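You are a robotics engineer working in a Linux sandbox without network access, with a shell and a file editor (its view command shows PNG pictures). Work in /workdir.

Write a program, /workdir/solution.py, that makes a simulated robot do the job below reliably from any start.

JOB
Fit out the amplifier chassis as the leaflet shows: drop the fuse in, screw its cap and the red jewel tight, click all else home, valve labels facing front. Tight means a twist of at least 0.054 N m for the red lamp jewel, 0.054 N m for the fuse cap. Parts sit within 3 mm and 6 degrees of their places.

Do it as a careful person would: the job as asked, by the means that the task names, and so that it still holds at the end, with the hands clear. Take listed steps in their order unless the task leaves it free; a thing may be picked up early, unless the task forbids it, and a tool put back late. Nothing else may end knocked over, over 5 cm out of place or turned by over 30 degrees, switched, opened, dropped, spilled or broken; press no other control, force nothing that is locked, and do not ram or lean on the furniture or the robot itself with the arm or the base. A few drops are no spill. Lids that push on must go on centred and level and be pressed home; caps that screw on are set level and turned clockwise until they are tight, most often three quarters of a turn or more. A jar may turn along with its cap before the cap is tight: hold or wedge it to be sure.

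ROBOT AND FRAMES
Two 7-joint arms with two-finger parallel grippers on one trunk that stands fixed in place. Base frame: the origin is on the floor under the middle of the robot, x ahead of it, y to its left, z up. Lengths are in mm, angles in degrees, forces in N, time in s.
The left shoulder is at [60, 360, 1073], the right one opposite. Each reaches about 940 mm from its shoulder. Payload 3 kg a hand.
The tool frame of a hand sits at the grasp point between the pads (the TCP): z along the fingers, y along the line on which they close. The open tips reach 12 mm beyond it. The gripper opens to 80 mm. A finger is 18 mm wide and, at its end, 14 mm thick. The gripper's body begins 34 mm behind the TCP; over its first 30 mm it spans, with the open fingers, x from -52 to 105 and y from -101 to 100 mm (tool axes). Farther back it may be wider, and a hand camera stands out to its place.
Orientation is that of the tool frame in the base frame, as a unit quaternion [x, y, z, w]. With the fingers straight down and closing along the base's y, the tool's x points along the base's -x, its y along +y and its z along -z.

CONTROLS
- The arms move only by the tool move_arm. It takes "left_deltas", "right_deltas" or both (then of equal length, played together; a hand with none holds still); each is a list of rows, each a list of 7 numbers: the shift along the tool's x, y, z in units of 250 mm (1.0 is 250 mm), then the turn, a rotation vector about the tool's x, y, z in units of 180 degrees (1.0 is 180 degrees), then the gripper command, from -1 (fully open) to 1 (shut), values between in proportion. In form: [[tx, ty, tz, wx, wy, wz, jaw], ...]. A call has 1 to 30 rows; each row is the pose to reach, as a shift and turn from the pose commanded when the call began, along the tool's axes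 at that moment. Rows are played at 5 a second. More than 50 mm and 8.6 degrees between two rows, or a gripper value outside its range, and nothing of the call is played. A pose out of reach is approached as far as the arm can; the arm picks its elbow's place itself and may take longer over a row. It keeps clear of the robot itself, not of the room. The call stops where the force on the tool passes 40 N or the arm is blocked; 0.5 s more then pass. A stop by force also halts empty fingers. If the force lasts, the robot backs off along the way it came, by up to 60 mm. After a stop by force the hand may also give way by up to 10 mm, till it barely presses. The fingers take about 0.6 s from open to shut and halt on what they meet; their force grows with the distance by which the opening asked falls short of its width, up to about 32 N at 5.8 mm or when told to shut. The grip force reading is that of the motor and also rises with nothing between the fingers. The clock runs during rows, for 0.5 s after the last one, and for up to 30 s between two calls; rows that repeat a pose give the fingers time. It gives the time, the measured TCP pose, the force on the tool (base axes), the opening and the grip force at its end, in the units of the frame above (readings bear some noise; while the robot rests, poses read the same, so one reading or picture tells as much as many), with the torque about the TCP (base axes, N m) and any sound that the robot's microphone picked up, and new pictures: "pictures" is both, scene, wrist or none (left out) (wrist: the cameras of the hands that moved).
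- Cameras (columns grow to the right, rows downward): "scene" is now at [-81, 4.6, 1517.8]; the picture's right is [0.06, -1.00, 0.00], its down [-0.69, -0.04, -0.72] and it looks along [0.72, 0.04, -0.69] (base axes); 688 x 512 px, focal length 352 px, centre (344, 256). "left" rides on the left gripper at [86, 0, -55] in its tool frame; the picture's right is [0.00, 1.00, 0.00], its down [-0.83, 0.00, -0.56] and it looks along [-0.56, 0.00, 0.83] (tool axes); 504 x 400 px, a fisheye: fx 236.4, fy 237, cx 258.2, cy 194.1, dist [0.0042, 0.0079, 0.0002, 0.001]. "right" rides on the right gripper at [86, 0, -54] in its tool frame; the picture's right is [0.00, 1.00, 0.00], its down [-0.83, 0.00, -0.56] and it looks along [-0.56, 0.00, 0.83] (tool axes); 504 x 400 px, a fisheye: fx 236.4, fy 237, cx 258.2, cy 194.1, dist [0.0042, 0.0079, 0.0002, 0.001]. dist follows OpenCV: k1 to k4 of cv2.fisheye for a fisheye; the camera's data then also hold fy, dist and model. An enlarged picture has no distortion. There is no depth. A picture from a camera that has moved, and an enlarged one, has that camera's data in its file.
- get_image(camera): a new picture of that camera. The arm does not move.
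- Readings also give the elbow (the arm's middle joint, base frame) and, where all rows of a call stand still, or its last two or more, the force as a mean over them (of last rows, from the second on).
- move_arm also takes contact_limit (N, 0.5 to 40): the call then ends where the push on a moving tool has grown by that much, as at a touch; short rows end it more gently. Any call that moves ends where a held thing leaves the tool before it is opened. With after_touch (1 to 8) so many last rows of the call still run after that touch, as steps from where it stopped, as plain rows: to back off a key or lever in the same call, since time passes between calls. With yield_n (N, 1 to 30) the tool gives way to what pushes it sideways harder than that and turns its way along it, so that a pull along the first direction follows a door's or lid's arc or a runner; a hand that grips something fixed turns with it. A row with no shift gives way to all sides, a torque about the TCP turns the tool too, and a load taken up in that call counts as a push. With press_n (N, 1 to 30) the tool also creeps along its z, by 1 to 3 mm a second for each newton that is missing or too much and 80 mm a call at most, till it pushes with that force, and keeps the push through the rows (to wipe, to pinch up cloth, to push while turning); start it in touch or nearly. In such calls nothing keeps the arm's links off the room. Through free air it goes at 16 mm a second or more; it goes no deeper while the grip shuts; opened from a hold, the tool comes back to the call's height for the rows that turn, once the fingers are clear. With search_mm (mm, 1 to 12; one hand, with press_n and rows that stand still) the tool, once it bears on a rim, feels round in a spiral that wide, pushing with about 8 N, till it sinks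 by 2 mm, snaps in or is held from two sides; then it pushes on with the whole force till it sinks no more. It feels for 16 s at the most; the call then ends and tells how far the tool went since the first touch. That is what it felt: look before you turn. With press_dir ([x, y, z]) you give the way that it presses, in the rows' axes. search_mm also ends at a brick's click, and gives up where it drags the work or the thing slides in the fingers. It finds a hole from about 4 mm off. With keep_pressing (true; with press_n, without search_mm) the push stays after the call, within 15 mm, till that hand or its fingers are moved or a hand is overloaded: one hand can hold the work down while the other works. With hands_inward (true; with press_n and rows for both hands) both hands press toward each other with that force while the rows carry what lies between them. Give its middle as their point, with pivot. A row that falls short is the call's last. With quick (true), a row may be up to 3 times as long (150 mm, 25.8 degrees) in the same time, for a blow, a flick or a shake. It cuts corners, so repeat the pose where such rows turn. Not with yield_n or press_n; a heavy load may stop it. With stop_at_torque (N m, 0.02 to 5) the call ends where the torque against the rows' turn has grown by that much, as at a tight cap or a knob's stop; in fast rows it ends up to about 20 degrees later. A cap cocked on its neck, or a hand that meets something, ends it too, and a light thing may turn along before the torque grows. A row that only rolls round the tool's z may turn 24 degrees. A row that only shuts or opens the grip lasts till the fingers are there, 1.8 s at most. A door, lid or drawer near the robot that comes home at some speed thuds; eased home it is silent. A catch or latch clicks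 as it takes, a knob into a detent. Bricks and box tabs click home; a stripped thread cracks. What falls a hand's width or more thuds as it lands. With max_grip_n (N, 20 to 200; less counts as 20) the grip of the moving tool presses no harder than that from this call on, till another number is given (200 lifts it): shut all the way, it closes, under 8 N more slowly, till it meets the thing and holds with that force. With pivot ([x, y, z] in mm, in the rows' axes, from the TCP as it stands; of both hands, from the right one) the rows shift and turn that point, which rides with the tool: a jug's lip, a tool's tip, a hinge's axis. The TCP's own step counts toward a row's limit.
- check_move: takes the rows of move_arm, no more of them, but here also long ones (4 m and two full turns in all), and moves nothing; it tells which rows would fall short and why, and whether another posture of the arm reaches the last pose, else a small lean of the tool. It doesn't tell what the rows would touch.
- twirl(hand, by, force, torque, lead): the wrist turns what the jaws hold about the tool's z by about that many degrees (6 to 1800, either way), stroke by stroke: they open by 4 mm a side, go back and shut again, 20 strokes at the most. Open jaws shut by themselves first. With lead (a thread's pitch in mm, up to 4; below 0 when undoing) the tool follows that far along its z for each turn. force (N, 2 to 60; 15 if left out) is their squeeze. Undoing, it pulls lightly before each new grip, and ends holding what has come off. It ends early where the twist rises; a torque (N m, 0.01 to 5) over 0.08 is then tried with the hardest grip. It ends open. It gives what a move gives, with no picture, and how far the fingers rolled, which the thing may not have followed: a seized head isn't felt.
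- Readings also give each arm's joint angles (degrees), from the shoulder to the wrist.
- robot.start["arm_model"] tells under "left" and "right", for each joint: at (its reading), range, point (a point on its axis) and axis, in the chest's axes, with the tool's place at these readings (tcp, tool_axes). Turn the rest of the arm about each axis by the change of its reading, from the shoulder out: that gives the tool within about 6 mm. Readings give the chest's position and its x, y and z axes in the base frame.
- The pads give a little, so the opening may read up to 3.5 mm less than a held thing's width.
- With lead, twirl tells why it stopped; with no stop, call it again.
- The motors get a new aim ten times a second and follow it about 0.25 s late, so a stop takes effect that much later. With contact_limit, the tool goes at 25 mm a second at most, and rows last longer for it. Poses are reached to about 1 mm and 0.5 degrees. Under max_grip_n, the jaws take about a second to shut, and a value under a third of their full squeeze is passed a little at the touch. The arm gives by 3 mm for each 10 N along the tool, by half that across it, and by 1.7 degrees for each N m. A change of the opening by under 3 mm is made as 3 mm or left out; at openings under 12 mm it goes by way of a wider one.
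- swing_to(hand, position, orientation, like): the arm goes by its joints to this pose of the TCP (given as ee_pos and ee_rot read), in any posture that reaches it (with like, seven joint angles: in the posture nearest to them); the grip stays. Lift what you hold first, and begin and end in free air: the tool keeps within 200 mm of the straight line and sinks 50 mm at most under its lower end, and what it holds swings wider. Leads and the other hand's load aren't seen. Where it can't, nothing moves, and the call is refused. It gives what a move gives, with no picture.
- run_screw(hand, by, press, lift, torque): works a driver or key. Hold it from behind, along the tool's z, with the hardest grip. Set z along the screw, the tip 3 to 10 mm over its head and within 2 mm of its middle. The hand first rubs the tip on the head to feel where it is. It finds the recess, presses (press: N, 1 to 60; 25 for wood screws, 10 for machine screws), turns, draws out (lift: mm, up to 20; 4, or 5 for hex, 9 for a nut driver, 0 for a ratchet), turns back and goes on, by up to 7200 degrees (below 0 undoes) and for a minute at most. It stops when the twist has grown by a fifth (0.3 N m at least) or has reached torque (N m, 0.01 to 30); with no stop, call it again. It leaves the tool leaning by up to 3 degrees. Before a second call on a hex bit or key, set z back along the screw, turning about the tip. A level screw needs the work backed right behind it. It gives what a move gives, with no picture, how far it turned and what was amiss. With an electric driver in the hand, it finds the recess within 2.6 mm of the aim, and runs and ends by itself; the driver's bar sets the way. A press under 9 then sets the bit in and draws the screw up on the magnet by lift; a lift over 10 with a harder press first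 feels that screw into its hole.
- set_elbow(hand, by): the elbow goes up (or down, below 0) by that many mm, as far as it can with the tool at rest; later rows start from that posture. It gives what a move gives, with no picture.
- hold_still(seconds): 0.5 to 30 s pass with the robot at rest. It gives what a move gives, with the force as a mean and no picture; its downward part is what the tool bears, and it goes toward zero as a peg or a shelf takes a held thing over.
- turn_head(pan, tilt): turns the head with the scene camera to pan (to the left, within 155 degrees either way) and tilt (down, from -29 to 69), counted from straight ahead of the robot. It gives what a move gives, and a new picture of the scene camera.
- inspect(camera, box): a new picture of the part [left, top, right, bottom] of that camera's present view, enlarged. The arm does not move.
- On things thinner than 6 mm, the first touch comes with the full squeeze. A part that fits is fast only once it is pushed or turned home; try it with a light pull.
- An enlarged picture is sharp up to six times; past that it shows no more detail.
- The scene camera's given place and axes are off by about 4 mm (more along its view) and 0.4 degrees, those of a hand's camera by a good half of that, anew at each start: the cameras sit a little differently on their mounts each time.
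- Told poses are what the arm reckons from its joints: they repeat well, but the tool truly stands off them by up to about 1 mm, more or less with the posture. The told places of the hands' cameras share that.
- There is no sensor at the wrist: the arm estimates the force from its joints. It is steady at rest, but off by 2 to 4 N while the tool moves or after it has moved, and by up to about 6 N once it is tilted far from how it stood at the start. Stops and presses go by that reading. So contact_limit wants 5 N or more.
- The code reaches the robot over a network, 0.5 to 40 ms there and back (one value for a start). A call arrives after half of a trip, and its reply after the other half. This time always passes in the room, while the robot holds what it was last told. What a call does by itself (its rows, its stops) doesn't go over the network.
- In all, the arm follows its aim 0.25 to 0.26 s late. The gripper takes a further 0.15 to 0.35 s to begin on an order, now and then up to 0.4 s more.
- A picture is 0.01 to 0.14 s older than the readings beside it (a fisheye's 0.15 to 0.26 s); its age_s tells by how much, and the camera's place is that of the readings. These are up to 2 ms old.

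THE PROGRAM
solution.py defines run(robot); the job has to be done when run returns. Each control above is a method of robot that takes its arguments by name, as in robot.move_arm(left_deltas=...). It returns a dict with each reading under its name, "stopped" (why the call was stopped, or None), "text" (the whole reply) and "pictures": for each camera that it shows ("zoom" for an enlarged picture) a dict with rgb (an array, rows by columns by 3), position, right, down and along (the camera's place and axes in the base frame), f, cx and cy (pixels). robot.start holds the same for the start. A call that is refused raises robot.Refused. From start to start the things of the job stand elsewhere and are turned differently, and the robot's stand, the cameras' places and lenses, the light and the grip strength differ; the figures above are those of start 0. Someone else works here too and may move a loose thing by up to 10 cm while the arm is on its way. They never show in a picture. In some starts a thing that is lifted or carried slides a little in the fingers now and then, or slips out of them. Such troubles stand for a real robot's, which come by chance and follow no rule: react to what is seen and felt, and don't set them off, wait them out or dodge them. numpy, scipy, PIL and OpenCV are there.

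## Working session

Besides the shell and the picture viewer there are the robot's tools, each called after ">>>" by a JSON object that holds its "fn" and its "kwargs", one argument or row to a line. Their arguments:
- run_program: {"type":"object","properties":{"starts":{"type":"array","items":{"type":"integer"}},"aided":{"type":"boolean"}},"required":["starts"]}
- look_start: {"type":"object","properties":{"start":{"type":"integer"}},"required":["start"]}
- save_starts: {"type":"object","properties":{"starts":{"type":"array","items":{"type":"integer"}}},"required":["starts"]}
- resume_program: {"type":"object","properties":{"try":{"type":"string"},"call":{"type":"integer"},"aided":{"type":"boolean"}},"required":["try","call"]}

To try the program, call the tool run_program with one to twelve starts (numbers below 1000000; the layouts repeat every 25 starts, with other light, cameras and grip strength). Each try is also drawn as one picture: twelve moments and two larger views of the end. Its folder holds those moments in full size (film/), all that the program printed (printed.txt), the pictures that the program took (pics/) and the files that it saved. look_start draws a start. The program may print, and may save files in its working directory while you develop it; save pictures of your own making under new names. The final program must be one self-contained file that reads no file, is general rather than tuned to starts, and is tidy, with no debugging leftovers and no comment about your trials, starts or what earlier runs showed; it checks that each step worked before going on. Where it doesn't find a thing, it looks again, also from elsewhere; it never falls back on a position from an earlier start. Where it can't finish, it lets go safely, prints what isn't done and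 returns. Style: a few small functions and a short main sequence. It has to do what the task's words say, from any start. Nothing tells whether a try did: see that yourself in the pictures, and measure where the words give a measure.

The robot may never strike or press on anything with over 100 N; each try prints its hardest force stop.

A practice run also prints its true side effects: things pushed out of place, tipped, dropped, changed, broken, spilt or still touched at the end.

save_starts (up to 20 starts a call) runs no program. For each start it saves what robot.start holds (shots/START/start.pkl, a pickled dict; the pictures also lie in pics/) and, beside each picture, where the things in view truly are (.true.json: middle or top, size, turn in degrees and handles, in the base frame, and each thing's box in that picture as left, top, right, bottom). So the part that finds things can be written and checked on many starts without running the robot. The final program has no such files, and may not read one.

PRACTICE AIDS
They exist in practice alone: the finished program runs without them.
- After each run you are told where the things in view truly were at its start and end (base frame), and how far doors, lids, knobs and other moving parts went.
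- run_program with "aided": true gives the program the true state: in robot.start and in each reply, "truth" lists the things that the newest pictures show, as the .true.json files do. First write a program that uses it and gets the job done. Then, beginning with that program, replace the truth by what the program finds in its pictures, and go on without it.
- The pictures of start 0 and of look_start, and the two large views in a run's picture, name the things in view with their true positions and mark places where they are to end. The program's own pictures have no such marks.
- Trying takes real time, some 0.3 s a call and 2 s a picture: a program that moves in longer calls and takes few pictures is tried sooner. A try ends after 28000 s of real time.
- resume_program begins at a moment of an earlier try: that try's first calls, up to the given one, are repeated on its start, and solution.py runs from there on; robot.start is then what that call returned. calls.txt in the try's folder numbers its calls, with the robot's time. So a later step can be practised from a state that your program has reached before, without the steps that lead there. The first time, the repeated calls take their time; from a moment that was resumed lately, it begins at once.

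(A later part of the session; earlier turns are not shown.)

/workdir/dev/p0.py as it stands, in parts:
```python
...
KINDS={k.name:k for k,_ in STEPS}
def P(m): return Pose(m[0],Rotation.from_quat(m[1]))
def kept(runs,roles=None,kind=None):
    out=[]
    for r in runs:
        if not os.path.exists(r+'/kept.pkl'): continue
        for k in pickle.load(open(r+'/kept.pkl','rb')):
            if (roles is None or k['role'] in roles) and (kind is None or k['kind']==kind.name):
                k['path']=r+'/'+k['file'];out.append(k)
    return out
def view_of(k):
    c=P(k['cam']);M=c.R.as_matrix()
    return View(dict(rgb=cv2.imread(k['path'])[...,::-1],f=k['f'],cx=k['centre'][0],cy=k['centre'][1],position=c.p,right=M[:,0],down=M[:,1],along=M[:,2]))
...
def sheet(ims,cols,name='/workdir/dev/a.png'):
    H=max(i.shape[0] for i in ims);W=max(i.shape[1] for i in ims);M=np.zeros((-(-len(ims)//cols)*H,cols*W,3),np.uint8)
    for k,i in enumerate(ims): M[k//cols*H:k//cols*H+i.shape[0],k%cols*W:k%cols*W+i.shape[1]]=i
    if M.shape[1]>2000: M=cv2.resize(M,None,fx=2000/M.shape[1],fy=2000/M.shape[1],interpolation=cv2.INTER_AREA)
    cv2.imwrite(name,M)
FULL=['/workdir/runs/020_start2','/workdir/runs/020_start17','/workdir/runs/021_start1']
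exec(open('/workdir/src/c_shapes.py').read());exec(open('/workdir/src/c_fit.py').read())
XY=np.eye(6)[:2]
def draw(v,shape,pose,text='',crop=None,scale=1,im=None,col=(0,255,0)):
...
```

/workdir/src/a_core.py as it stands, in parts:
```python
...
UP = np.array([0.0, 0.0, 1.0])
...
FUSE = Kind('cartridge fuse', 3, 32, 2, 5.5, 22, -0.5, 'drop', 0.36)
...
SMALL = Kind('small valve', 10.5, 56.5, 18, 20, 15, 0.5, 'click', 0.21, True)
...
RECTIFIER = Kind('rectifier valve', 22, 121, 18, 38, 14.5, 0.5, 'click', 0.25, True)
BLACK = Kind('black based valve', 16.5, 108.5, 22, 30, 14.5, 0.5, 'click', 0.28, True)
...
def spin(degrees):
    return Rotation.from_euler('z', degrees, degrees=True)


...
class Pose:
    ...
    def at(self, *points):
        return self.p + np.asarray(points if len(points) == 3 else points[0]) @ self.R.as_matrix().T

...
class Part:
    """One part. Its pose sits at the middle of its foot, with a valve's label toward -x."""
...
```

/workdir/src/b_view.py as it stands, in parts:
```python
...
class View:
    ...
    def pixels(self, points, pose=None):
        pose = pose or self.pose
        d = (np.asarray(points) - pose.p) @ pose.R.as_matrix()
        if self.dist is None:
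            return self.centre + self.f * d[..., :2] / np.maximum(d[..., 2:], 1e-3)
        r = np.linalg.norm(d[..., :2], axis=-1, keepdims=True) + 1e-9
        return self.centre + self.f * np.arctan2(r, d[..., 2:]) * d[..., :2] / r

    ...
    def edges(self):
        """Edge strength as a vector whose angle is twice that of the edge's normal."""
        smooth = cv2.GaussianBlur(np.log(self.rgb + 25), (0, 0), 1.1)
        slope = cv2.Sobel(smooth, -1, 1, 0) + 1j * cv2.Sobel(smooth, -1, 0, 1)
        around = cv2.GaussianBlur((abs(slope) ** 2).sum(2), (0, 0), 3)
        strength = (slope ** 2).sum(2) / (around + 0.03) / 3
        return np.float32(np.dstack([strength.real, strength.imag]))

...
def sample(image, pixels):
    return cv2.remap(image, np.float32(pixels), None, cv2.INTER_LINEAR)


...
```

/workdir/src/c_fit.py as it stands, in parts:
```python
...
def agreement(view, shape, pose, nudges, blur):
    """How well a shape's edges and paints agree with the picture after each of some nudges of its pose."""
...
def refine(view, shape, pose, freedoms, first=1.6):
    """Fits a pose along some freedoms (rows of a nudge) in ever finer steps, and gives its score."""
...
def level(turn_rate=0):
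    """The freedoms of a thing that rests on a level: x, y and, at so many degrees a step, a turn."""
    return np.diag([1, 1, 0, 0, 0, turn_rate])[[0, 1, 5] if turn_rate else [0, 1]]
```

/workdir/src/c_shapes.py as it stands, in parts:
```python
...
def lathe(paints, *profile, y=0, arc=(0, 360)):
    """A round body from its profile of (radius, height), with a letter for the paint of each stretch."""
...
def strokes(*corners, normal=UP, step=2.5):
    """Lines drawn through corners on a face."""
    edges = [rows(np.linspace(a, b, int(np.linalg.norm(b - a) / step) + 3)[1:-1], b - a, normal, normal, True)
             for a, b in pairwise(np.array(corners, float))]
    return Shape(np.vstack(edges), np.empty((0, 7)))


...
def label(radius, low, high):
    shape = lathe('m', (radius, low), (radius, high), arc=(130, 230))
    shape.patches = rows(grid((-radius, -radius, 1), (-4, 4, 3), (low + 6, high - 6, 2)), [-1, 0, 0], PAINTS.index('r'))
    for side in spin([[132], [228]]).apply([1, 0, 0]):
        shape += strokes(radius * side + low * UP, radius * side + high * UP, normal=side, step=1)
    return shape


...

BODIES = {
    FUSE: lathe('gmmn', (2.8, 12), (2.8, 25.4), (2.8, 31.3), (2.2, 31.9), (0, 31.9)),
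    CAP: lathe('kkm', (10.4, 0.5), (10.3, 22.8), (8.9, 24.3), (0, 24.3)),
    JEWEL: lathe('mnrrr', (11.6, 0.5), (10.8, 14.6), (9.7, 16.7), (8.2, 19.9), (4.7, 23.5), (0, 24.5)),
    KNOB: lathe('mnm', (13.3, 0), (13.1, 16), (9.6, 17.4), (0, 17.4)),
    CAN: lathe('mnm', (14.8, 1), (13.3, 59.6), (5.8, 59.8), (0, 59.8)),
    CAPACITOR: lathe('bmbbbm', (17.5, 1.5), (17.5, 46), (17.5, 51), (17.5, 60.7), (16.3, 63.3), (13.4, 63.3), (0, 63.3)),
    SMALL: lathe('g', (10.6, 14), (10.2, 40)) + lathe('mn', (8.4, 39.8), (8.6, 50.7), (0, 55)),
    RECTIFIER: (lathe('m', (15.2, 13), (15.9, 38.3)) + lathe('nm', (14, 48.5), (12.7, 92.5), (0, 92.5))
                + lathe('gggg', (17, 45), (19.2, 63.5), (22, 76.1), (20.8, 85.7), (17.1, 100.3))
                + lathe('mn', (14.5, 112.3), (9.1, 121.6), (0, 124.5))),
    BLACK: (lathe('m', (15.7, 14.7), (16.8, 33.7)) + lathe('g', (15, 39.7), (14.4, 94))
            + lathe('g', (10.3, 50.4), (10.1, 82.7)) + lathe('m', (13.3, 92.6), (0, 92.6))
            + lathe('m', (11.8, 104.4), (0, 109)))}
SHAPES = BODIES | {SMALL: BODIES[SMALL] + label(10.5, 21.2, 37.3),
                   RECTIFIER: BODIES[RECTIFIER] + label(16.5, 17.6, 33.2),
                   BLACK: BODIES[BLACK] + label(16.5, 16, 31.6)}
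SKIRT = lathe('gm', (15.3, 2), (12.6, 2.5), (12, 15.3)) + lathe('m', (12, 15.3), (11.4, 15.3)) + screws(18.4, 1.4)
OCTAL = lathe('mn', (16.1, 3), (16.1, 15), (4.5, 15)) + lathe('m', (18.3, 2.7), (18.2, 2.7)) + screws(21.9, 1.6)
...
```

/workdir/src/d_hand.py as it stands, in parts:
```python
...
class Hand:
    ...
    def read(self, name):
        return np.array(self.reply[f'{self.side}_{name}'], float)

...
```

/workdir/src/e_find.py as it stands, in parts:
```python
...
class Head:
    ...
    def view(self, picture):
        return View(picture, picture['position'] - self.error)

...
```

View /workdir/dev/a.png

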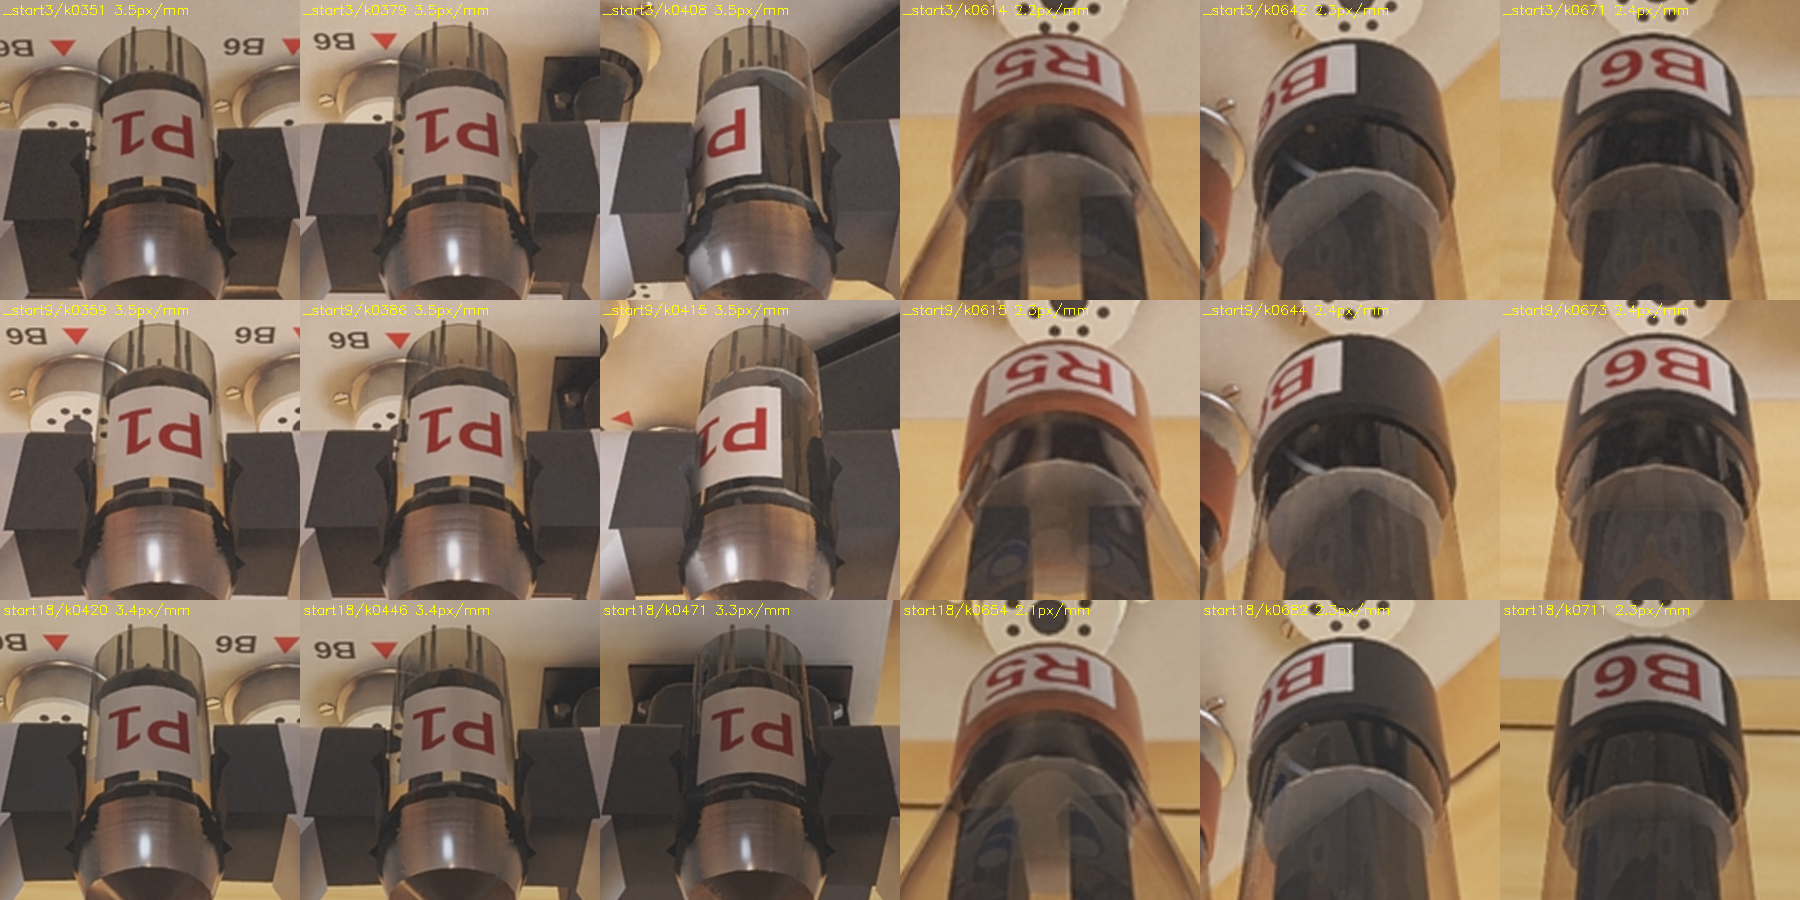

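```bash
cd /workdir; cat > dev/r3.py <<'EOF'
exec(open('/workdir/dev/p0.py').read())
runs=sorted(glob.glob('/workdir/runs/022_start*'))+sorted(glob.glob('/workdir/runs/021_start*'))
L={SMALL:(10.5,21.2,37.3),RECTIFIER:(16.5,17.6,33.2),BLACK:(16.5,16,31.6)}
import collections
R=collections.defaultdict(list)
for k in kept(runs,['held','pick']):
    kind=KINDS[k['kind']]
    if not kind.valve: continue
    v=view_of(k);g=P(k['guess'])
    c=[t for t in k['truth'] if t['name']==kind.name]
    if not c: continue
    t=min(c,key=lambda t:np.linalg.norm(np.array(t['centre'])-Part(kind,g).middle))
    if t['tilt']>1.5: continue
    pose=Pose(np.array(t['centre'])-kind.height/2*UP,spin(t['yaw']+90))
    s,pose=refine(v,SHAPES[kind],pose,level(),.4)
    r,lo,hi=L[kind];tw=round((P(k['tool']).yaw-180-pose.yaw+180)%360-180)
    tw=int(round(tw/16)*16)
    for sg in(-1,1):
        A=np.arange(36,62,.5);sc=[]
        for a in A:
            side=spin(180+sg*a).apply([1,0,0])
            sh=strokes(r*side+lo*UP,r*side+hi*UP,normal=side,step=1)
            try: sc.append(agreement(v,sh,pose,np.zeros((1,6)),.1)[0])
            except Exception: sc.append(np.nan)
        sc=np.nan_to_num(sc)
        if sc.max()>.3: R[kind.name,k['role'],tw,sg].append((A[sc.argmax()],sc.max()))
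for key,x in sorted(R.items()):
    x=np.array(x);print(key,len(x),'%.1f +- %.1f'%(np.median(x[:,0]),x[:,0].std()),'%.2f'%x[:,1].mean())
EOF
OMP_NUM_THREADS=1 python3 dev/r3.py
```

```text
('black based valve', 'held', -48, -1) 6 47.5 +- 1.7 0.88
('black based valve', 'held', 0, -1) 8 49.8 +- 6.0 0.70
('black based valve', 'held', 0, 1) 8 61.5 +- 4.6 0.63
('black based valve', 'pick', -48, -1) 6 46.5 +- 0.8 0.86
('black based valve', 'pick', 0, -1) 8 48.0 +- 2.5 0.69
('black based valve', 'pick', 0, 1) 8 48.0 +- 1.9 0.71
('rectifier valve', 'held', 0, -1) 7 51.0 +- 3.7 0.57
('rectifier valve', 'held', 0, 1) 7 61.5 +- 3.5 0.73
('rectifier valve', 'pick', 0, -1) 7 48.0 +- 0.5 0.61
('rectifier valve', 'pick', 0, 1) 7 47.5 +- 0.5 0.59
('small valve', 'held', -48, -1) 1 47.5 +- 0.0 1.01
('small valve', 'held', -32, -1) 2 47.8 +- 0.2 1.03
('small valve', 'held', -32, 1) 1 46.0 +- 0.0 0.34
('small valve', 'held', 0, -1) 18 50.0 +- 8.0 0.57
('small valve', 'held', 0, 1) 12 50.8 +- 6.0 0.53
('small valve', 'pick', -48, -1) 1 47.5 +- 0.0 1.05
('small valve', 'pick', -32, -1) 2 47.8 +- 0.2 1.01
('small valve', 'pick', 0, -1) 18 48.8 +- 0.8 0.53
('small valve', 'pick', 0, 1) 18 49.0 +- 4.0 0.66
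```

```bash
cd /workdir; cat > dev/r4.py <<'EOF'
exec(open('/workdir/dev/p0.py').read())
runs=sorted(glob.glob('/workdir/runs/022_start*'))+sorted(glob.glob('/workdir/runs/021_start*'))+sorted(glob.glob('/workdir/runs/020_start*'))
L={SMALL:(10.5,21.2,37.3),RECTIFIER:(16.5,17.6,33.2),BLACK:(16.5,16,31.6)}
import collections
# unwrap the labels
ims=collections.defaultdict(list)
for k in kept(runs,['held','pick']):
    kind=KINDS[k['kind']]
    if not kind.valve: continue
    v=view_of(k);g=P(k['guess'])
    c=[t for t in k['truth'] if t['name']==kind.name]
    if not c: continue
    t=min(c,key=lambda t:np.linalg.norm(np.array(t['centre'])-Part(kind,g).middle))
    if t['tilt']>1.5: continue
    pose=Pose(np.array(t['centre'])-kind.height/2*UP,spin(t['yaw']+90))
    across=P(k['tool']).R.apply([0,1,0]);x,y,z=np.c_[[np.cross(across,UP),across,UP],np.zeros((3,3))]
    s,pose=refine(v,SHAPES[kind],pose,[x,y],.4)
    r,lo,hi=L[kind];tw=round((P(k['tool']).yaw-180-pose.yaw+180)%360-180);tw=int(round(tw/16)*16)
    A=np.radians(np.arange(-75,75,.5)+180);Z=np.arange(hi+3,lo-3,-.25)
    pts=np.stack(np.broadcast_arrays(r*np.cos(A)[None],r*np.sin(A)[None],Z[:,None]),-1)
    im=sample(v.rgb,v.pixels(pose.at(pts.reshape(-1,3))).reshape(len(Z),len(A),2))
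    ims[kind.name,k['role'],tw].append(im)
out=[]
for key,x in sorted(ims.items()):
    for im in (np.mean(x,0),x[0],x[-1]):
        im=np.ascontiguousarray((255*(im/255)**.75)[...,::-1].astype(np.uint8))
        for a in(-48,0,48): im[:8,(a+75)*2]=(0,255,0)
        cv2.putText(im,f'{key[0][:5]} {key[1]} {key[2]} n{len(x)}',(3,im.shape[0]-3),0,.35,(0,255,255),1);out.append(im)
sheet(out,6)
EOF
OMP_NUM_THREADS=1 python3 dev/r4.py
```

```text
(no output)
```

View /workdir/dev/a.png

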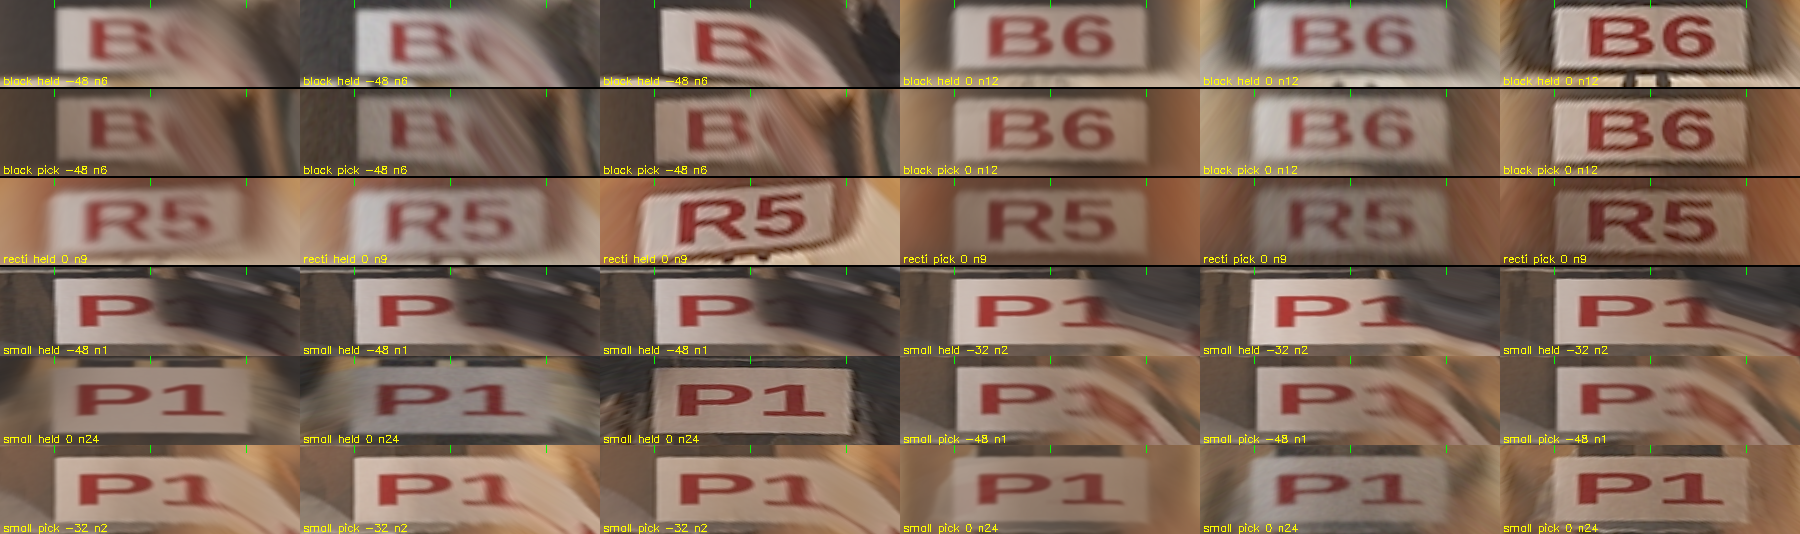

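```bash
cd /workdir; cat > dev/r5.py <<'EOF'
exec(open('/workdir/dev/p0.py').read())
runs=sorted(glob.glob('/workdir/runs/022_start*'))+sorted(glob.glob('/workdir/runs/021_start*'))+sorted(glob.glob('/workdir/runs/020_start*'))
import collections
def label2(radius, low, high, stem):
    shape = lathe('m', (radius, low), (radius, high), arc=(130, 230))
    for angle, margin in ((132, 0), (228, 0), (stem, 3.5), (stem+8,3.5)):
        side = spin(angle).apply([1, 0, 0])
        shape += strokes(radius * side + (low + margin) * UP, radius * side + (high - margin) * UP, normal=side, step=1)
    return shape
def sides(*prof):
    s=lathe('g',*prof);return s
N={SMALL:label2(10.5,21.2,37.3,144)+lathe('g', (10.6, 14), (10.2, 40)) + lathe('mn', (8.4, 39.8), (8.6, 50.7), (0, 55)),
   RECTIFIER:label2(16.5,17.6,33.2,150.5)+lathe('m', (15.2, 13), (15.9, 38.3)),
   BLACK:label2(16.5,16,31.6,149)+lathe('m', (15.7, 14.7), (16.8, 33.7))}
R=collections.defaultdict(list);rng=np.random.default_rng(0)
for k in kept(runs,['held','pick']):
    kind=KINDS[k['kind']]
    if not kind.valve: continue
    v=view_of(k);g=P(k['guess'])
    c=[t for t in k['truth'] if t['name']==kind.name]
    if not c: continue
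    t=min(c,key=lambda t:np.linalg.norm(np.array(t['centre'])-Part(kind,g).middle))
    if t['tilt']>3: continue
    true=Pose(np.array(t['centre'])-kind.height/2*UP,spin(t['yaw']+90))
    across=P(k['tool']).R.apply([0,1,0]);x,y,z=np.c_[[np.cross(across,UP),across,UP],np.zeros((3,3))]
    tw=round((P(k['tool']).yaw-180-true.yaw+180)%360-180);tw=int(round(tw/16)*16)
    for e in(-9,0,9):
        s,pose=refine(v,SHAPES[kind],true*Pose(R=spin(e)),[x,y],.8)
        w=np.roll(z,3)*57/kind.radius
        s,p=max((refine(v,N[kind],pose*Pose(R=spin(turn)),[x,y,w],.8) for turn in(-12,-6,0,6,12)),key=score_of)
        R[kind.name,k['role'],tw].append((p.yaw-true.yaw,s))
for key,x in sorted(R.items()):
    x=np.array(x);print(key,len(x),'%.1f +- %.1f  [%.1f %.1f]'%(np.median(x[:,0]),x[:,0].std(),x[:,0].min(),x[:,0].max()),'%.2f %.2f'%(x[:,1].mean(),x[:,1].min()))
EOF
OMP_NUM_THREADS=1 python3 dev/r5.py
```

```text
('black based valve', 'held', -48) 18 1.7 +- 0.9  [-0.2 3.0] 0.54 0.53
('black based valve', 'held', 0) 36 -0.5 +- 0.7  [-1.6 0.9] 0.53 0.48
('black based valve', 'pick', -48) 18 3.7 +- 2.2  [-0.9 4.4] 0.53 0.51
('black based valve', 'pick', 0) 36 -0.8 +- 0.5  [-1.6 0.2] 0.60 0.55
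('rectifier valve', 'held', 0) 27 -4.3 +- 0.4  [-5.1 -3.5] 0.46 0.41
('rectifier valve', 'pick', 0) 27 -2.7 +- 0.6  [-3.0 -1.3] 0.48 0.47
('small valve', 'held', -48) 3 0.8 +- 0.1  [0.6 0.8] 0.46 0.46
('small valve', 'held', -32) 6 0.2 +- 0.4  [-0.3 0.8] 0.54 0.51
('small valve', 'held', 0) 72 0.0 +- 0.9  [-1.3 1.9] 0.42 0.36
('small valve', 'pick', -48) 3 2.7 +- 0.2  [2.5 3.0] 0.55 0.54
('small valve', 'pick', -32) 6 1.3 +- 0.1  [1.1 1.6] 0.55 0.54
('small valve', 'pick', 0) 72 0.3 +- 0.7  [-1.1 1.6] 0.54 0.51
```

```bash
cd /workdir; cat > dev/r6.py <<'EOF'
exec(open('/workdir/dev/p0.py').read())
runs=sorted(glob.glob('/workdir/runs/022_start*'))+sorted(glob.glob('/workdir/runs/021_start*'))+sorted(glob.glob('/workdir/runs/020_start*'))
import collections
L={SMALL:(10.5,21.2,37.3),RECTIFIER:(16.5,17.6,33.2),BLACK:(16.5,16,31.6)}
def lab(radius, low, high, angles,arc=True):
    shape = lathe('m', (radius, low), (radius, high), arc=(130, 230))
    if not arc: shape.edges=shape.edges[:0]
    for angle, margin in angles:
        side = spin(angle).apply([1, 0, 0])
        shape += strokes(radius * side + (low + margin) * UP, radius * side + (high - margin) * UP, normal=side, step=1)
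    return shape
B={SMALL:BODIES[SMALL],RECTIFIER:lathe('m', (15.2, 13), (15.9, 38.3)),BLACK:lathe('m', (15.7, 14.7), (16.8, 33.7))}
E=[(132,0),(228,0)]
VAR={'edges':lambda k:B[k]+lab(*L[k],E),'edges,noarc':lambda k:B[k]+lab(*L[k],E,False),'body,edges':lambda k:BODIES[k]+lab(*L[k],E),'body,edges,noarc':lambda k:BODIES[k]+lab(*L[k],E,False)}
R=collections.defaultdict(list);rng=np.random.default_rng(0)
for k in kept(runs,['held']):
    kind=KINDS[k['kind']]
    if not kind.valve: continue
    v=view_of(k);g=P(k['guess'])
    c=[t for t in k['truth'] if t['name']==kind.name]
    if not c: continue
    t=min(c,key=lambda t:np.linalg.norm(np.array(t['centre'])-Part(kind,g).middle))
    if t['tilt']>3: continue
    true=Pose(np.array(t['centre'])-kind.height/2*UP,spin(t['yaw']+90))
    across=P(k['tool']).R.apply([0,1,0]);x,y,z=np.c_[[np.cross(across,UP),across,UP],np.zeros((3,3))]
    tw=round((P(k['tool']).yaw-180-true.yaw+180)%360-180);tw=int(round(tw/16)*16)
    for e in(-7,7):
        s,pose=refine(v,SHAPES[kind],true*Pose(R=spin(e)),[x,y],.8)
        w=np.roll(z,3)*57/kind.radius
        for name,f in VAR.items():
            sh=f(kind)
            s,p=max((refine(v,sh,pose*Pose(R=spin(turn)),[x,y,w],.8) for turn in(-12,-6,0,6,12)),key=score_of)
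            R[kind.name,tw,name].append((p.yaw-true.yaw,s))
for key,x in sorted(R.items()):
    x=np.array(x);print(key,len(x),'%.1f +- %.1f  [%.1f %.1f]'%(np.median(x[:,0]),x[:,0].std(),x[:,0].min(),x[:,0].max()),'%.2f %.2f'%(x[:,1].mean(),x[:,1].min()))
EOF
OMP_NUM_THREADS=1 python3 dev/r6.py
```

```text
('black based valve', -48, 'body,edges') 12 2.2 +- 1.7  [0.3 5.9] 0.47 0.47
('black based valve', -48, 'body,edges,noarc') 12 1.5 +- 1.6  [0.3 5.7] 0.48 0.47
('black based valve', -48, 'edges') 12 1.0 +- 1.0  [-0.5 2.7] 0.54 0.51
('black based valve', -48, 'edges,noarc') 12 1.3 +- 0.9  [-0.5 2.7] 0.60 0.56
('black based valve', 0, 'body,edges') 24 -0.1 +- 12.3  [-16.9 19.0] 0.49 0.43
('black based valve', 0, 'body,edges,noarc') 24 -0.3 +- 12.0  [-16.5 19.0] 0.50 0.43
('black based valve', 0, 'edges') 24 0.3 +- 10.0  [-17.1 18.3] 0.55 0.47
('black based valve', 0, 'edges,noarc') 24 -0.1 +- 9.8  [-17.1 18.3] 0.59 0.53
('rectifier valve', 0, 'body,edges') 18 9.7 +- 7.0  [-3.6 18.7] 0.39 0.36
('rectifier valve', 0, 'body,edges,noarc') 18 4.6 +- 7.3  [-4.1 18.0] 0.38 0.36
('rectifier valve', 0, 'edges') 18 12.3 +- 6.1  [-3.9 15.9] 0.49 0.45
('rectifier valve', 0, 'edges,noarc') 18 12.3 +- 6.2  [-4.9 15.9] 0.50 0.46
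('small valve', -48, 'body,edges') 2 0.5 +- 0.1  [0.5 0.6] 0.46 0.46
('small valve', -48, 'body,edges,noarc') 2 0.5 +- 0.1  [0.5 0.6] 0.46 0.46
('small valve', -48, 'edges') 2 0.5 +- 0.1  [0.5 0.6] 0.46 0.46
('small valve', -48, 'edges,noarc') 2 0.5 +- 0.1  [0.5 0.6] 0.46 0.46
('small valve', -32, 'body,edges') 4 -0.0 +- 0.5  [-0.6 0.6] 0.55 0.52
('small valve', -32, 'body,edges,noarc') 4 0.0 +- 0.5  [-0.6 0.6] 0.55 0.49
('small valve', -32, 'edges') 4 -0.0 +- 0.5  [-0.6 0.6] 0.55 0.52
('small valve', -32, 'edges,noarc') 4 0.0 +- 0.5  [-0.6 0.6] 0.55 0.49
('small valve', 0, 'body,edges') 48 1.2 +- 6.5  [-21.7 12.9] 0.43 0.38
('small valve', 0, 'body,edges,noarc') 48 1.0 +- 8.9  [-22.3 13.1] 0.40 0.34
('small valve', 0, 'edges') 48 1.2 +- 6.5  [-21.7 12.9] 0.43 0.38
('small valve', 0, 'edges,noarc') 48 1.0 +- 8.9  [-22.3 13.1] 0.40 0.34
```

```bash
cd /workdir; cat > dev/r7.py <<'EOF'
exec(open('/workdir/dev/p0.py').read())
runs=sorted(glob.glob('/workdir/runs/022_start*'))+sorted(glob.glob('/workdir/runs/021_start*'))+sorted(glob.glob('/workdir/runs/020_start*'))
import collections
L={SMALL:(10.5,29.2,144),RECTIFIER:(16.5,25.4,150.5),BLACK:(16.5,23.8,149)}
B={SMALL:BODIES[SMALL],RECTIFIER:lathe('m', (15.2, 13), (15.9, 38.3)),BLACK:lathe('m', (15.7, 14.7), (16.8, 33.7))}
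def label_turn(view,kind,pose):
    r,h,stem=L[kind];turns=np.arange(-22,22,.25)
    band=spin(stem+turns[:,None]).apply([r,0,0])+np.linspace(h-3,h+3,9)[:,None,None]*UP
    red,green,_=np.log(sample(view.rgb,view.pixels(pose.at(band.reshape(-1,3))).reshape(9,-1,2))+10).mean(0).T
    ink=red-green
    rise=np.convolve(ink,np.r_[np.ones(16),0,-np.ones(16)]/16,'valid')
    return turns[16+rise.argmax()],rise.max()
R=collections.defaultdict(list);rng=np.random.default_rng(0);ims=[]
for k in kept(runs,['held','pick']):
    kind=KINDS[k['kind']]
    if not kind.valve: continue
    v=view_of(k);g=P(k['guess'])
    c=[t for t in k['truth'] if t['name']==kind.name]
    if not c: continue
    t=min(c,key=lambda t:np.linalg.norm(np.array(t['centre'])-Part(kind,g).middle))
    if t['tilt']>3: continue
    true=Pose(np.array(t['centre'])-kind.height/2*UP,spin(t['yaw']+90))
    across=P(k['tool']).R.apply([0,1,0]);x,y,z=np.c_[[np.cross(across,UP),across,UP],np.zeros((3,3))]
    tw=round((P(k['tool']).yaw-180-true.yaw+180)%360-180);tw=int(round(tw/16)*16)
    for e in(-12,0,12):
        s,pose=refine(v,SHAPES[kind],true*Pose(R=spin(e)),[x,y],.8)
        s,p2=refine(v,BODIES[kind],pose,[x,y],.4)
        s,p3=refine(v,B[kind],pose,[x,y],.4)
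        for name,p in(('shape',pose),('body',p2),('base',p3)):
            a,q=label_turn(v,kind,p)
            R[kind.name,k['role'],tw,name].append((e+a,q,(p.p-true.p)@across))
    if kind is RECTIFIER and k['role']=='held': ims.append(draw(v,B[kind],p3,crop=300,scale=3))
for key,x in sorted(R.items()):
    x=np.array(x);print(key,len(x),'%.1f +- %.1f  [%.1f %.1f]'%(np.median(x[:,0]),x[:,0].std(),x[:,0].min(),x[:,0].max()),'q %.2f %.2f'%(x[:,1].mean(),x[:,1].min()),'dy %.1f'%x[:,2].mean())
sheet(ims,5)
EOF
OMP_NUM_THREADS=1 python3 dev/r7.py
```

```text
('black based valve', 'held', -48, 'base') 18 2.1 +- 0.9  [1.2 3.8] q 0.67 0.61 dy 0.2
('black based valve', 'held', -48, 'body') 18 2.9 +- 1.8  [0.5 7.2] q 0.71 0.64 dy 0.4
('black based valve', 'held', -48, 'shape') 18 2.2 +- 1.9  [0.5 7.2] q 0.71 0.64 dy 0.3
('black based valve', 'held', 0, 'base') 36 1.0 +- 0.5  [0.2 2.0] q 0.63 0.48 dy 0.3
('black based valve', 'held', 0, 'body') 36 1.1 +- 1.1  [-1.5 3.0] q 0.65 0.46 dy 0.3
('black based valve', 'held', 0, 'shape') 36 1.0 +- 1.3  [-2.2 3.2] q 0.65 0.45 dy 0.3
('black based valve', 'pick', -48, 'base') 18 2.8 +- 2.1  [-1.0 4.8] q 0.52 0.49 dy -0.1
('black based valve', 'pick', -48, 'body') 18 3.0 +- 0.7  [2.0 4.2] q 0.52 0.48 dy 0.2
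('black based valve', 'pick', -48, 'shape') 18 3.0 +- 1.1  [0.2 4.2] q 0.53 0.50 dy 0.1
('black based valve', 'pick', 0, 'base') 36 0.0 +- 0.6  [-1.0 1.8] q 0.64 0.49 dy 0.2
('black based valve', 'pick', 0, 'body') 36 0.8 +- 0.7  [-0.5 2.2] q 0.63 0.51 dy 0.4
('black based valve', 'pick', 0, 'shape') 36 0.8 +- 0.7  [-1.5 2.2] q 0.64 0.50 dy 0.4
('rectifier valve', 'held', 0, 'base') 27 -3.5 +- 0.5  [-4.8 -2.5] q 0.65 0.49 dy -0.3
('rectifier valve', 'held', 0, 'body') 27 -2.2 +- 2.3  [-5.8 1.8] q 0.66 0.51 dy 0.2
('rectifier valve', 'held', 0, 'shape') 27 -1.5 +- 2.2  [-6.5 1.8] q 0.66 0.51 dy 0.2
('rectifier valve', 'pick', 0, 'base') 27 -4.2 +- 2.3  [-5.8 2.5] q 0.42 0.32 dy -0.3
('rectifier valve', 'pick', 0, 'body') 27 -1.0 +- 0.6  [-2.2 0.5] q 0.46 0.40 dy 0.2
('rectifier valve', 'pick', 0, 'shape') 27 -1.0 +- 0.6  [-2.5 0.2] q 0.46 0.40 dy 0.2
('small valve', 'held', -48, 'base') 3 1.5 +- 0.0  [1.5 1.5] q 0.83 0.80 dy 1.0
('small valve', 'held', -48, 'body') 3 1.5 +- 0.0  [1.5 1.5] q 0.83 0.80 dy 1.0
('small valve', 'held', -48, 'shape') 3 1.5 +- 0.5  [1.5 2.5] q 0.86 0.85 dy 1.1
('small valve', 'held', -32, 'base') 6 1.0 +- 0.1  [1.0 1.2] q 0.88 0.84 dy 1.2
('small valve', 'held', -32, 'body') 6 1.0 +- 0.1  [1.0 1.2] q 0.88 0.84 dy 1.2
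('small valve', 'held', -32, 'shape') 6 1.1 +- 0.1  [1.0 1.2] q 0.88 0.85 dy 1.2
('small valve', 'held', 0, 'base') 72 0.2 +- 1.0  [-1.8 2.2] q 0.55 0.43 dy 0.2
('small valve', 'held', 0, 'body') 72 0.2 +- 1.0  [-1.8 2.2] q 0.55 0.43 dy 0.2
('small valve', 'held', 0, 'shape') 72 0.1 +- 1.5  [-6.0 4.2] q 0.56 0.43 dy 0.1
('small valve', 'pick', -48, 'base') 3 3.0 +- 0.1  [3.0 3.2] q 0.74 0.73 dy 1.0
('small valve', 'pick', -48, 'body') 3 3.0 +- 0.1  [3.0 3.2] q 0.74 0.73 dy 1.0
('small valve', 'pick', -48, 'shape') 3 3.2 +- 0.6  [2.0 3.2] q 0.76 0.76 dy 0.9
('small valve', 'pick', -32, 'base') 6 1.6 +- 0.1  [1.5 1.8] q 0.79 0.75 dy 0.7
('small valve', 'pick', -32, 'body') 6 1.6 +- 0.1  [1.5 1.8] q 0.79 0.75 dy 0.7
('small valve', 'pick', -32, 'shape') 6 1.5 +- 0.3  [0.8 1.8] q 0.79 0.75 dy 0.7
('small valve', 'pick', 0, 'base') 72 0.8 +- 0.6  [-0.2 1.8] q 0.63 0.58 dy 0.2
('small valve', 'pick', 0, 'body') 72 0.8 +- 0.6  [-0.2 1.8] q 0.63 0.58 dy 0.2
('small valve', 'pick', 0, 'shape') 72 0.5 +- 0.5  [-0.5 1.5] q 0.63 0.58 dy 0.1
```

View /workdir/dev/a.png

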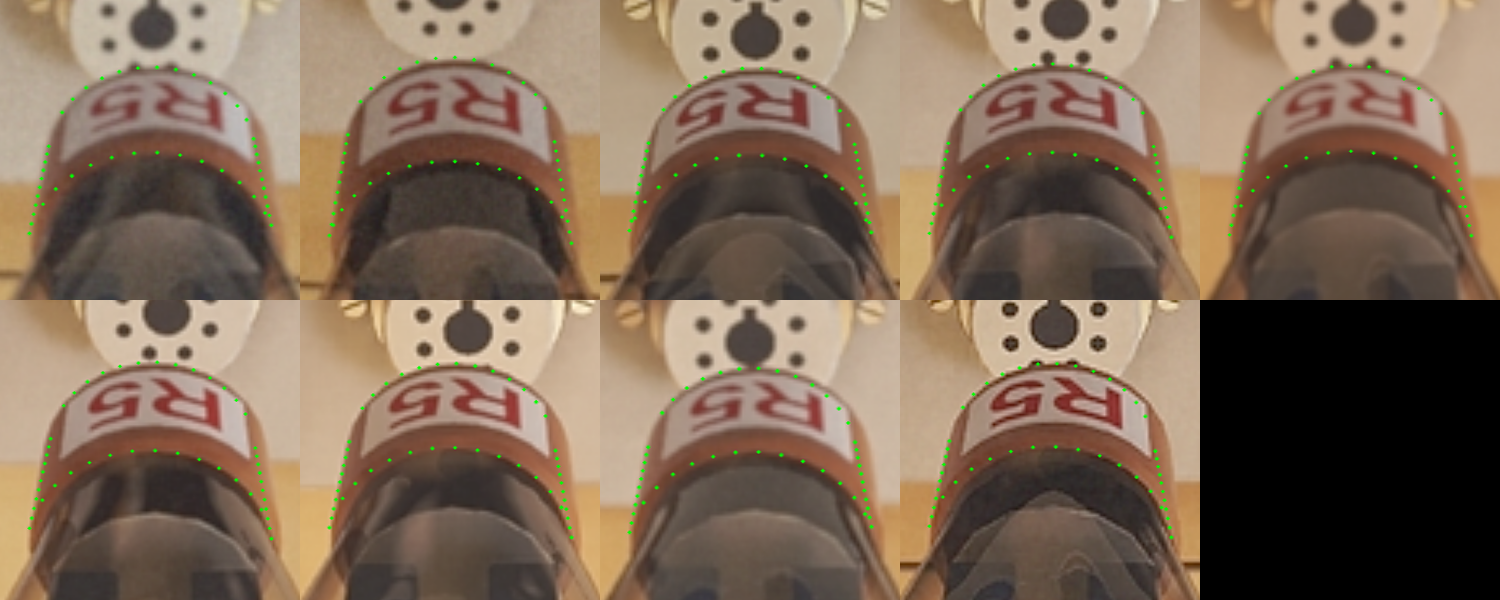

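```bash
cd /workdir; cat > dev/r8.py <<'EOF'
exec(open('/workdir/dev/p0.py').read())
runs=sorted(glob.glob('/workdir/runs/022_start*'))+sorted(glob.glob('/workdir/runs/020_start*'))
for kind,(lo,hi) in((RECTIFIER,(13,38.3)),(BLACK,(14.7,33.7))):
    D=[]
    for k in kept(runs,['held','pick'],kind):
        v=view_of(k);g=P(k['guess'])
        c=[t for t in k['truth'] if t['name']==kind.name]
        if not c: continue
        t=min(c,key=lambda t:np.linalg.norm(np.array(t['centre'])-Part(kind,g).middle))
        true=Pose(np.array(t['centre'])-kind.height/2*UP,spin(t['yaw']+90))
        D.append((k['role'],v,refine(v,SHAPES[kind],true,level(),.4)[1]))
    D=D[:20]
    def sc(x): 
        sh=lathe('m',(x[0],x[1]),(x[2],x[3]));return np.mean([refine(v,sh,p,level(),.4)[0] for _,v,p in D])
    x=np.array([16.3,lo,16.5,hi]);best=sc(x)
    for step in(.4,.2):
        for _ in range(3):
            for i in range(4):
                for d in(-1,1):
                    y=x.copy();y[i]+=d*step*(1,2.5,1,2.5)[i];s=sc(y)
                    if s>best: x,best=y,s
    print(kind.name,x,best,'old',sc([15.2,13,15.9,38.3] if kind is RECTIFIER else [15.7,14.7,16.8,33.7]))
EOF
OMP_NUM_THREADS=1 python3 dev/r8.py
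```

```text
rectifier valve [16.1 13.5 16.5 39.3] 0.4978711320880207 old 0.4156103820614344
black based valve [16.1 15.2 16.3 33.2] 0.5545606617870363 old 0.5007266266334122
```

```bash
cd /workdir; python3 - <<'EOF'
import re
p='src/c_shapes.py';s=open(p).read()
s=s.replace("""BODIES = {
""","""BASES = {SMALL: lathe('g', (10.6, 14), (10.2, 40)) + lathe('mn', (8.4, 39.8), (8.6, 50.7), (0, 55)),
         RECTIFIER: lathe('m', (16.1, 13.5), (16.5, 39)), BLACK: lathe('m', (16.1, 15.2), (16.3, 33.2))}
# A valve's label: its radius, its lower and upper edge, and the bearing at which its first letter begins.
LABELS = {SMALL: (10.5, 21.2, 37.3, 144.3), RECTIFIER: (16.5, 17.6, 33.2, 150), BLACK: (16.5, 16, 31.6, 150)}
BODIES = {
""")
s=s.replace("""    SMALL: lathe('g', (10.6, 14), (10.2, 40)) + lathe('mn', (8.4, 39.8), (8.6, 50.7), (0, 55)),
    RECTIFIER: (lathe('m', (15.2, 13), (15.9, 38.3)) + lathe""","""    SMALL: BASES[SMALL],
    RECTIFIER: (BASES[RECTIFIER] + lathe""")
s=s.replace("BLACK: (lathe('m', (15.7, 14.7), (16.8, 33.7)) + lathe","BLACK: (BASES[BLACK] + lathe")
s=s.replace("""SHAPES = BODIES | {SMALL: BODIES[SMALL] + label(10.5, 21.2, 37.3),
                   RECTIFIER: BODIES[RECTIFIER] + label(16.5, 17.6, 33.2),
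                   BLACK: BODIES[BLACK] + label(16.5, 16, 31.6)}
""","""SHAPES = BODIES | {kind: BODIES[kind] + label(*size[:3]) for kind, size in LABELS.items()}
""")
open(p,'w').write(s)
p='src/c_fit.py';s=open(p).read()
s+='''

def read_label(view, kind, pose):
    """Turns a valve's pose so that it agrees with where the red print on its label begins."""
    radius, low, high, first = LABELS[kind]
    pose, turns = refine(view, BASES[kind], pose, level(), 0.4)[1], np.arange(-24, 24, 0.25)
    band = spin(first + turns[:, None]).apply([radius, 0, 0]) + np.linspace(low + 5, high - 5, 9)[:, None, None] * UP
    red, green, _ = np.log(sample(view.rgb, view.pixels(pose.at(band))) + 10).mean(0).T
    rise = np.convolve(red - green, np.sign(np.arange(16, -17, -1)) / 16, 'valid')
    return pose * Pose(R=spin(turns[16 + rise.argmax()])) if rise.max() > 0.25 else pose
'''
open(p,'w').write(s)
EOF
cat > dev/r9.py <<'EOF'
exec(open('/workdir/dev/p0.py').read())
runs=sorted(glob.glob('/workdir/runs/022_start*'))+sorted(glob.glob('/workdir/runs/021_start*'))+sorted(glob.glob('/workdir/runs/020_start*'))
import collections
R=collections.defaultdict(list);rng=np.random.default_rng(0);ims=[]
for k in kept(runs,['held','pick','done']):
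    kind=KINDS[k['kind']]
    if not kind.valve: continue
    v=view_of(k);g=P(k['guess'])
    c=[t for t in k['truth'] if t['name']==kind.name]
    if not c: continue
    t=min(c,key=lambda t:np.linalg.norm(np.array(t['centre'])-Part(kind,g).middle))
    if t['tilt']>3: continue
    true=Pose(np.array(t['centre'])-kind.height/2*UP,spin(t['yaw']+90))
    across=P(k['tool']).R.apply([0,1,0]);x,y,z=np.c_[[np.cross(across,UP),across,UP],np.zeros((3,3))]
    tw=round((P(k['tool']).yaw-180-true.yaw+180)%360-180);tw=int(round(tw/16)*16)
    for e in(-14,0,14):
        s,pose=refine(v,SHAPES[kind],true*Pose(R=spin(e)),[x,y],.8)
        p=read_label(v,kind,pose)
        R[kind.name,k['role'],tw].append((p.yaw-true.yaw,s))
for key,x in sorted(R.items()):
    x=np.array(x);print(key,len(x),'%.1f +- %.1f  [%.1f %.1f]'%(np.median(x[:,0]),x[:,0].std(),x[:,0].min(),x[:,0].max()),'score %.2f %.2f'%(x[:,1].mean(),x[:,1].min()))
ims=[]
for k in kept(['/workdir/runs/022_start9'],['pick'],FUSE):
    ims.append(draw(view_of(k),SHAPES[FUSE],P(k['guess']),str(k['n'])))
sheet(ims,4)
EOF
OMP_NUM_THREADS=1 python3 dev/r9.py
```

```text
('black based valve', 'done', -48) 18 1.5 +- 0.8  [0.0 3.5] score 0.35 0.29
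('black based valve', 'done', 0) 36 0.2 +- 0.4  [-0.8 1.0] score 0.42 0.35
('black based valve', 'held', -48) 18 0.6 +- 0.6  [-0.5 1.7] score 0.42 0.27
('black based valve', 'held', 0) 36 0.5 +- 0.4  [-0.5 1.0] score 0.47 0.37
('black based valve', 'pick', -48) 18 0.8 +- 0.4  [0.0 1.5] score 0.32 0.22
('black based valve', 'pick', 0) 36 -0.5 +- 0.5  [-1.5 0.2] score 0.40 0.33
('rectifier valve', 'done', 0) 27 -1.0 +- 0.6  [-2.3 0.0] score 0.34 0.29
('rectifier valve', 'held', 0) 27 -0.7 +- 0.5  [-1.5 0.5] score 0.37 0.31
('rectifier valve', 'pick', 0) 27 -1.3 +- 0.4  [-2.7 -1.0] score 0.34 0.31
('small valve', 'done', -48) 3 2.2 +- 0.2  [2.2 2.8] score 0.44 0.40
('small valve', 'done', -32) 6 2.6 +- 0.3  [2.3 3.3] score 0.37 0.28
('small valve', 'done', 0) 72 0.2 +- 1.6  [-1.0 9.0] score 0.40 0.27
('small valve', 'held', -48) 3 1.5 +- 0.1  [1.5 1.8] score 0.38 0.32
('small valve', 'held', -32) 6 0.9 +- 0.3  [0.8 1.5] score 0.45 0.33
('small valve', 'held', 0) 72 0.0 +- 1.0  [-2.2 2.0] score 0.37 0.28
('small valve', 'pick', -48) 3 3.3 +- 0.3  [2.8 3.5] score 0.43 0.40
('small valve', 'pick', -32) 6 1.4 +- 0.4  [1.2 2.3] score 0.47 0.41
('small valve', 'pick', 0) 72 0.5 +- 0.6  [-0.5 1.5] score 0.47 0.38
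```

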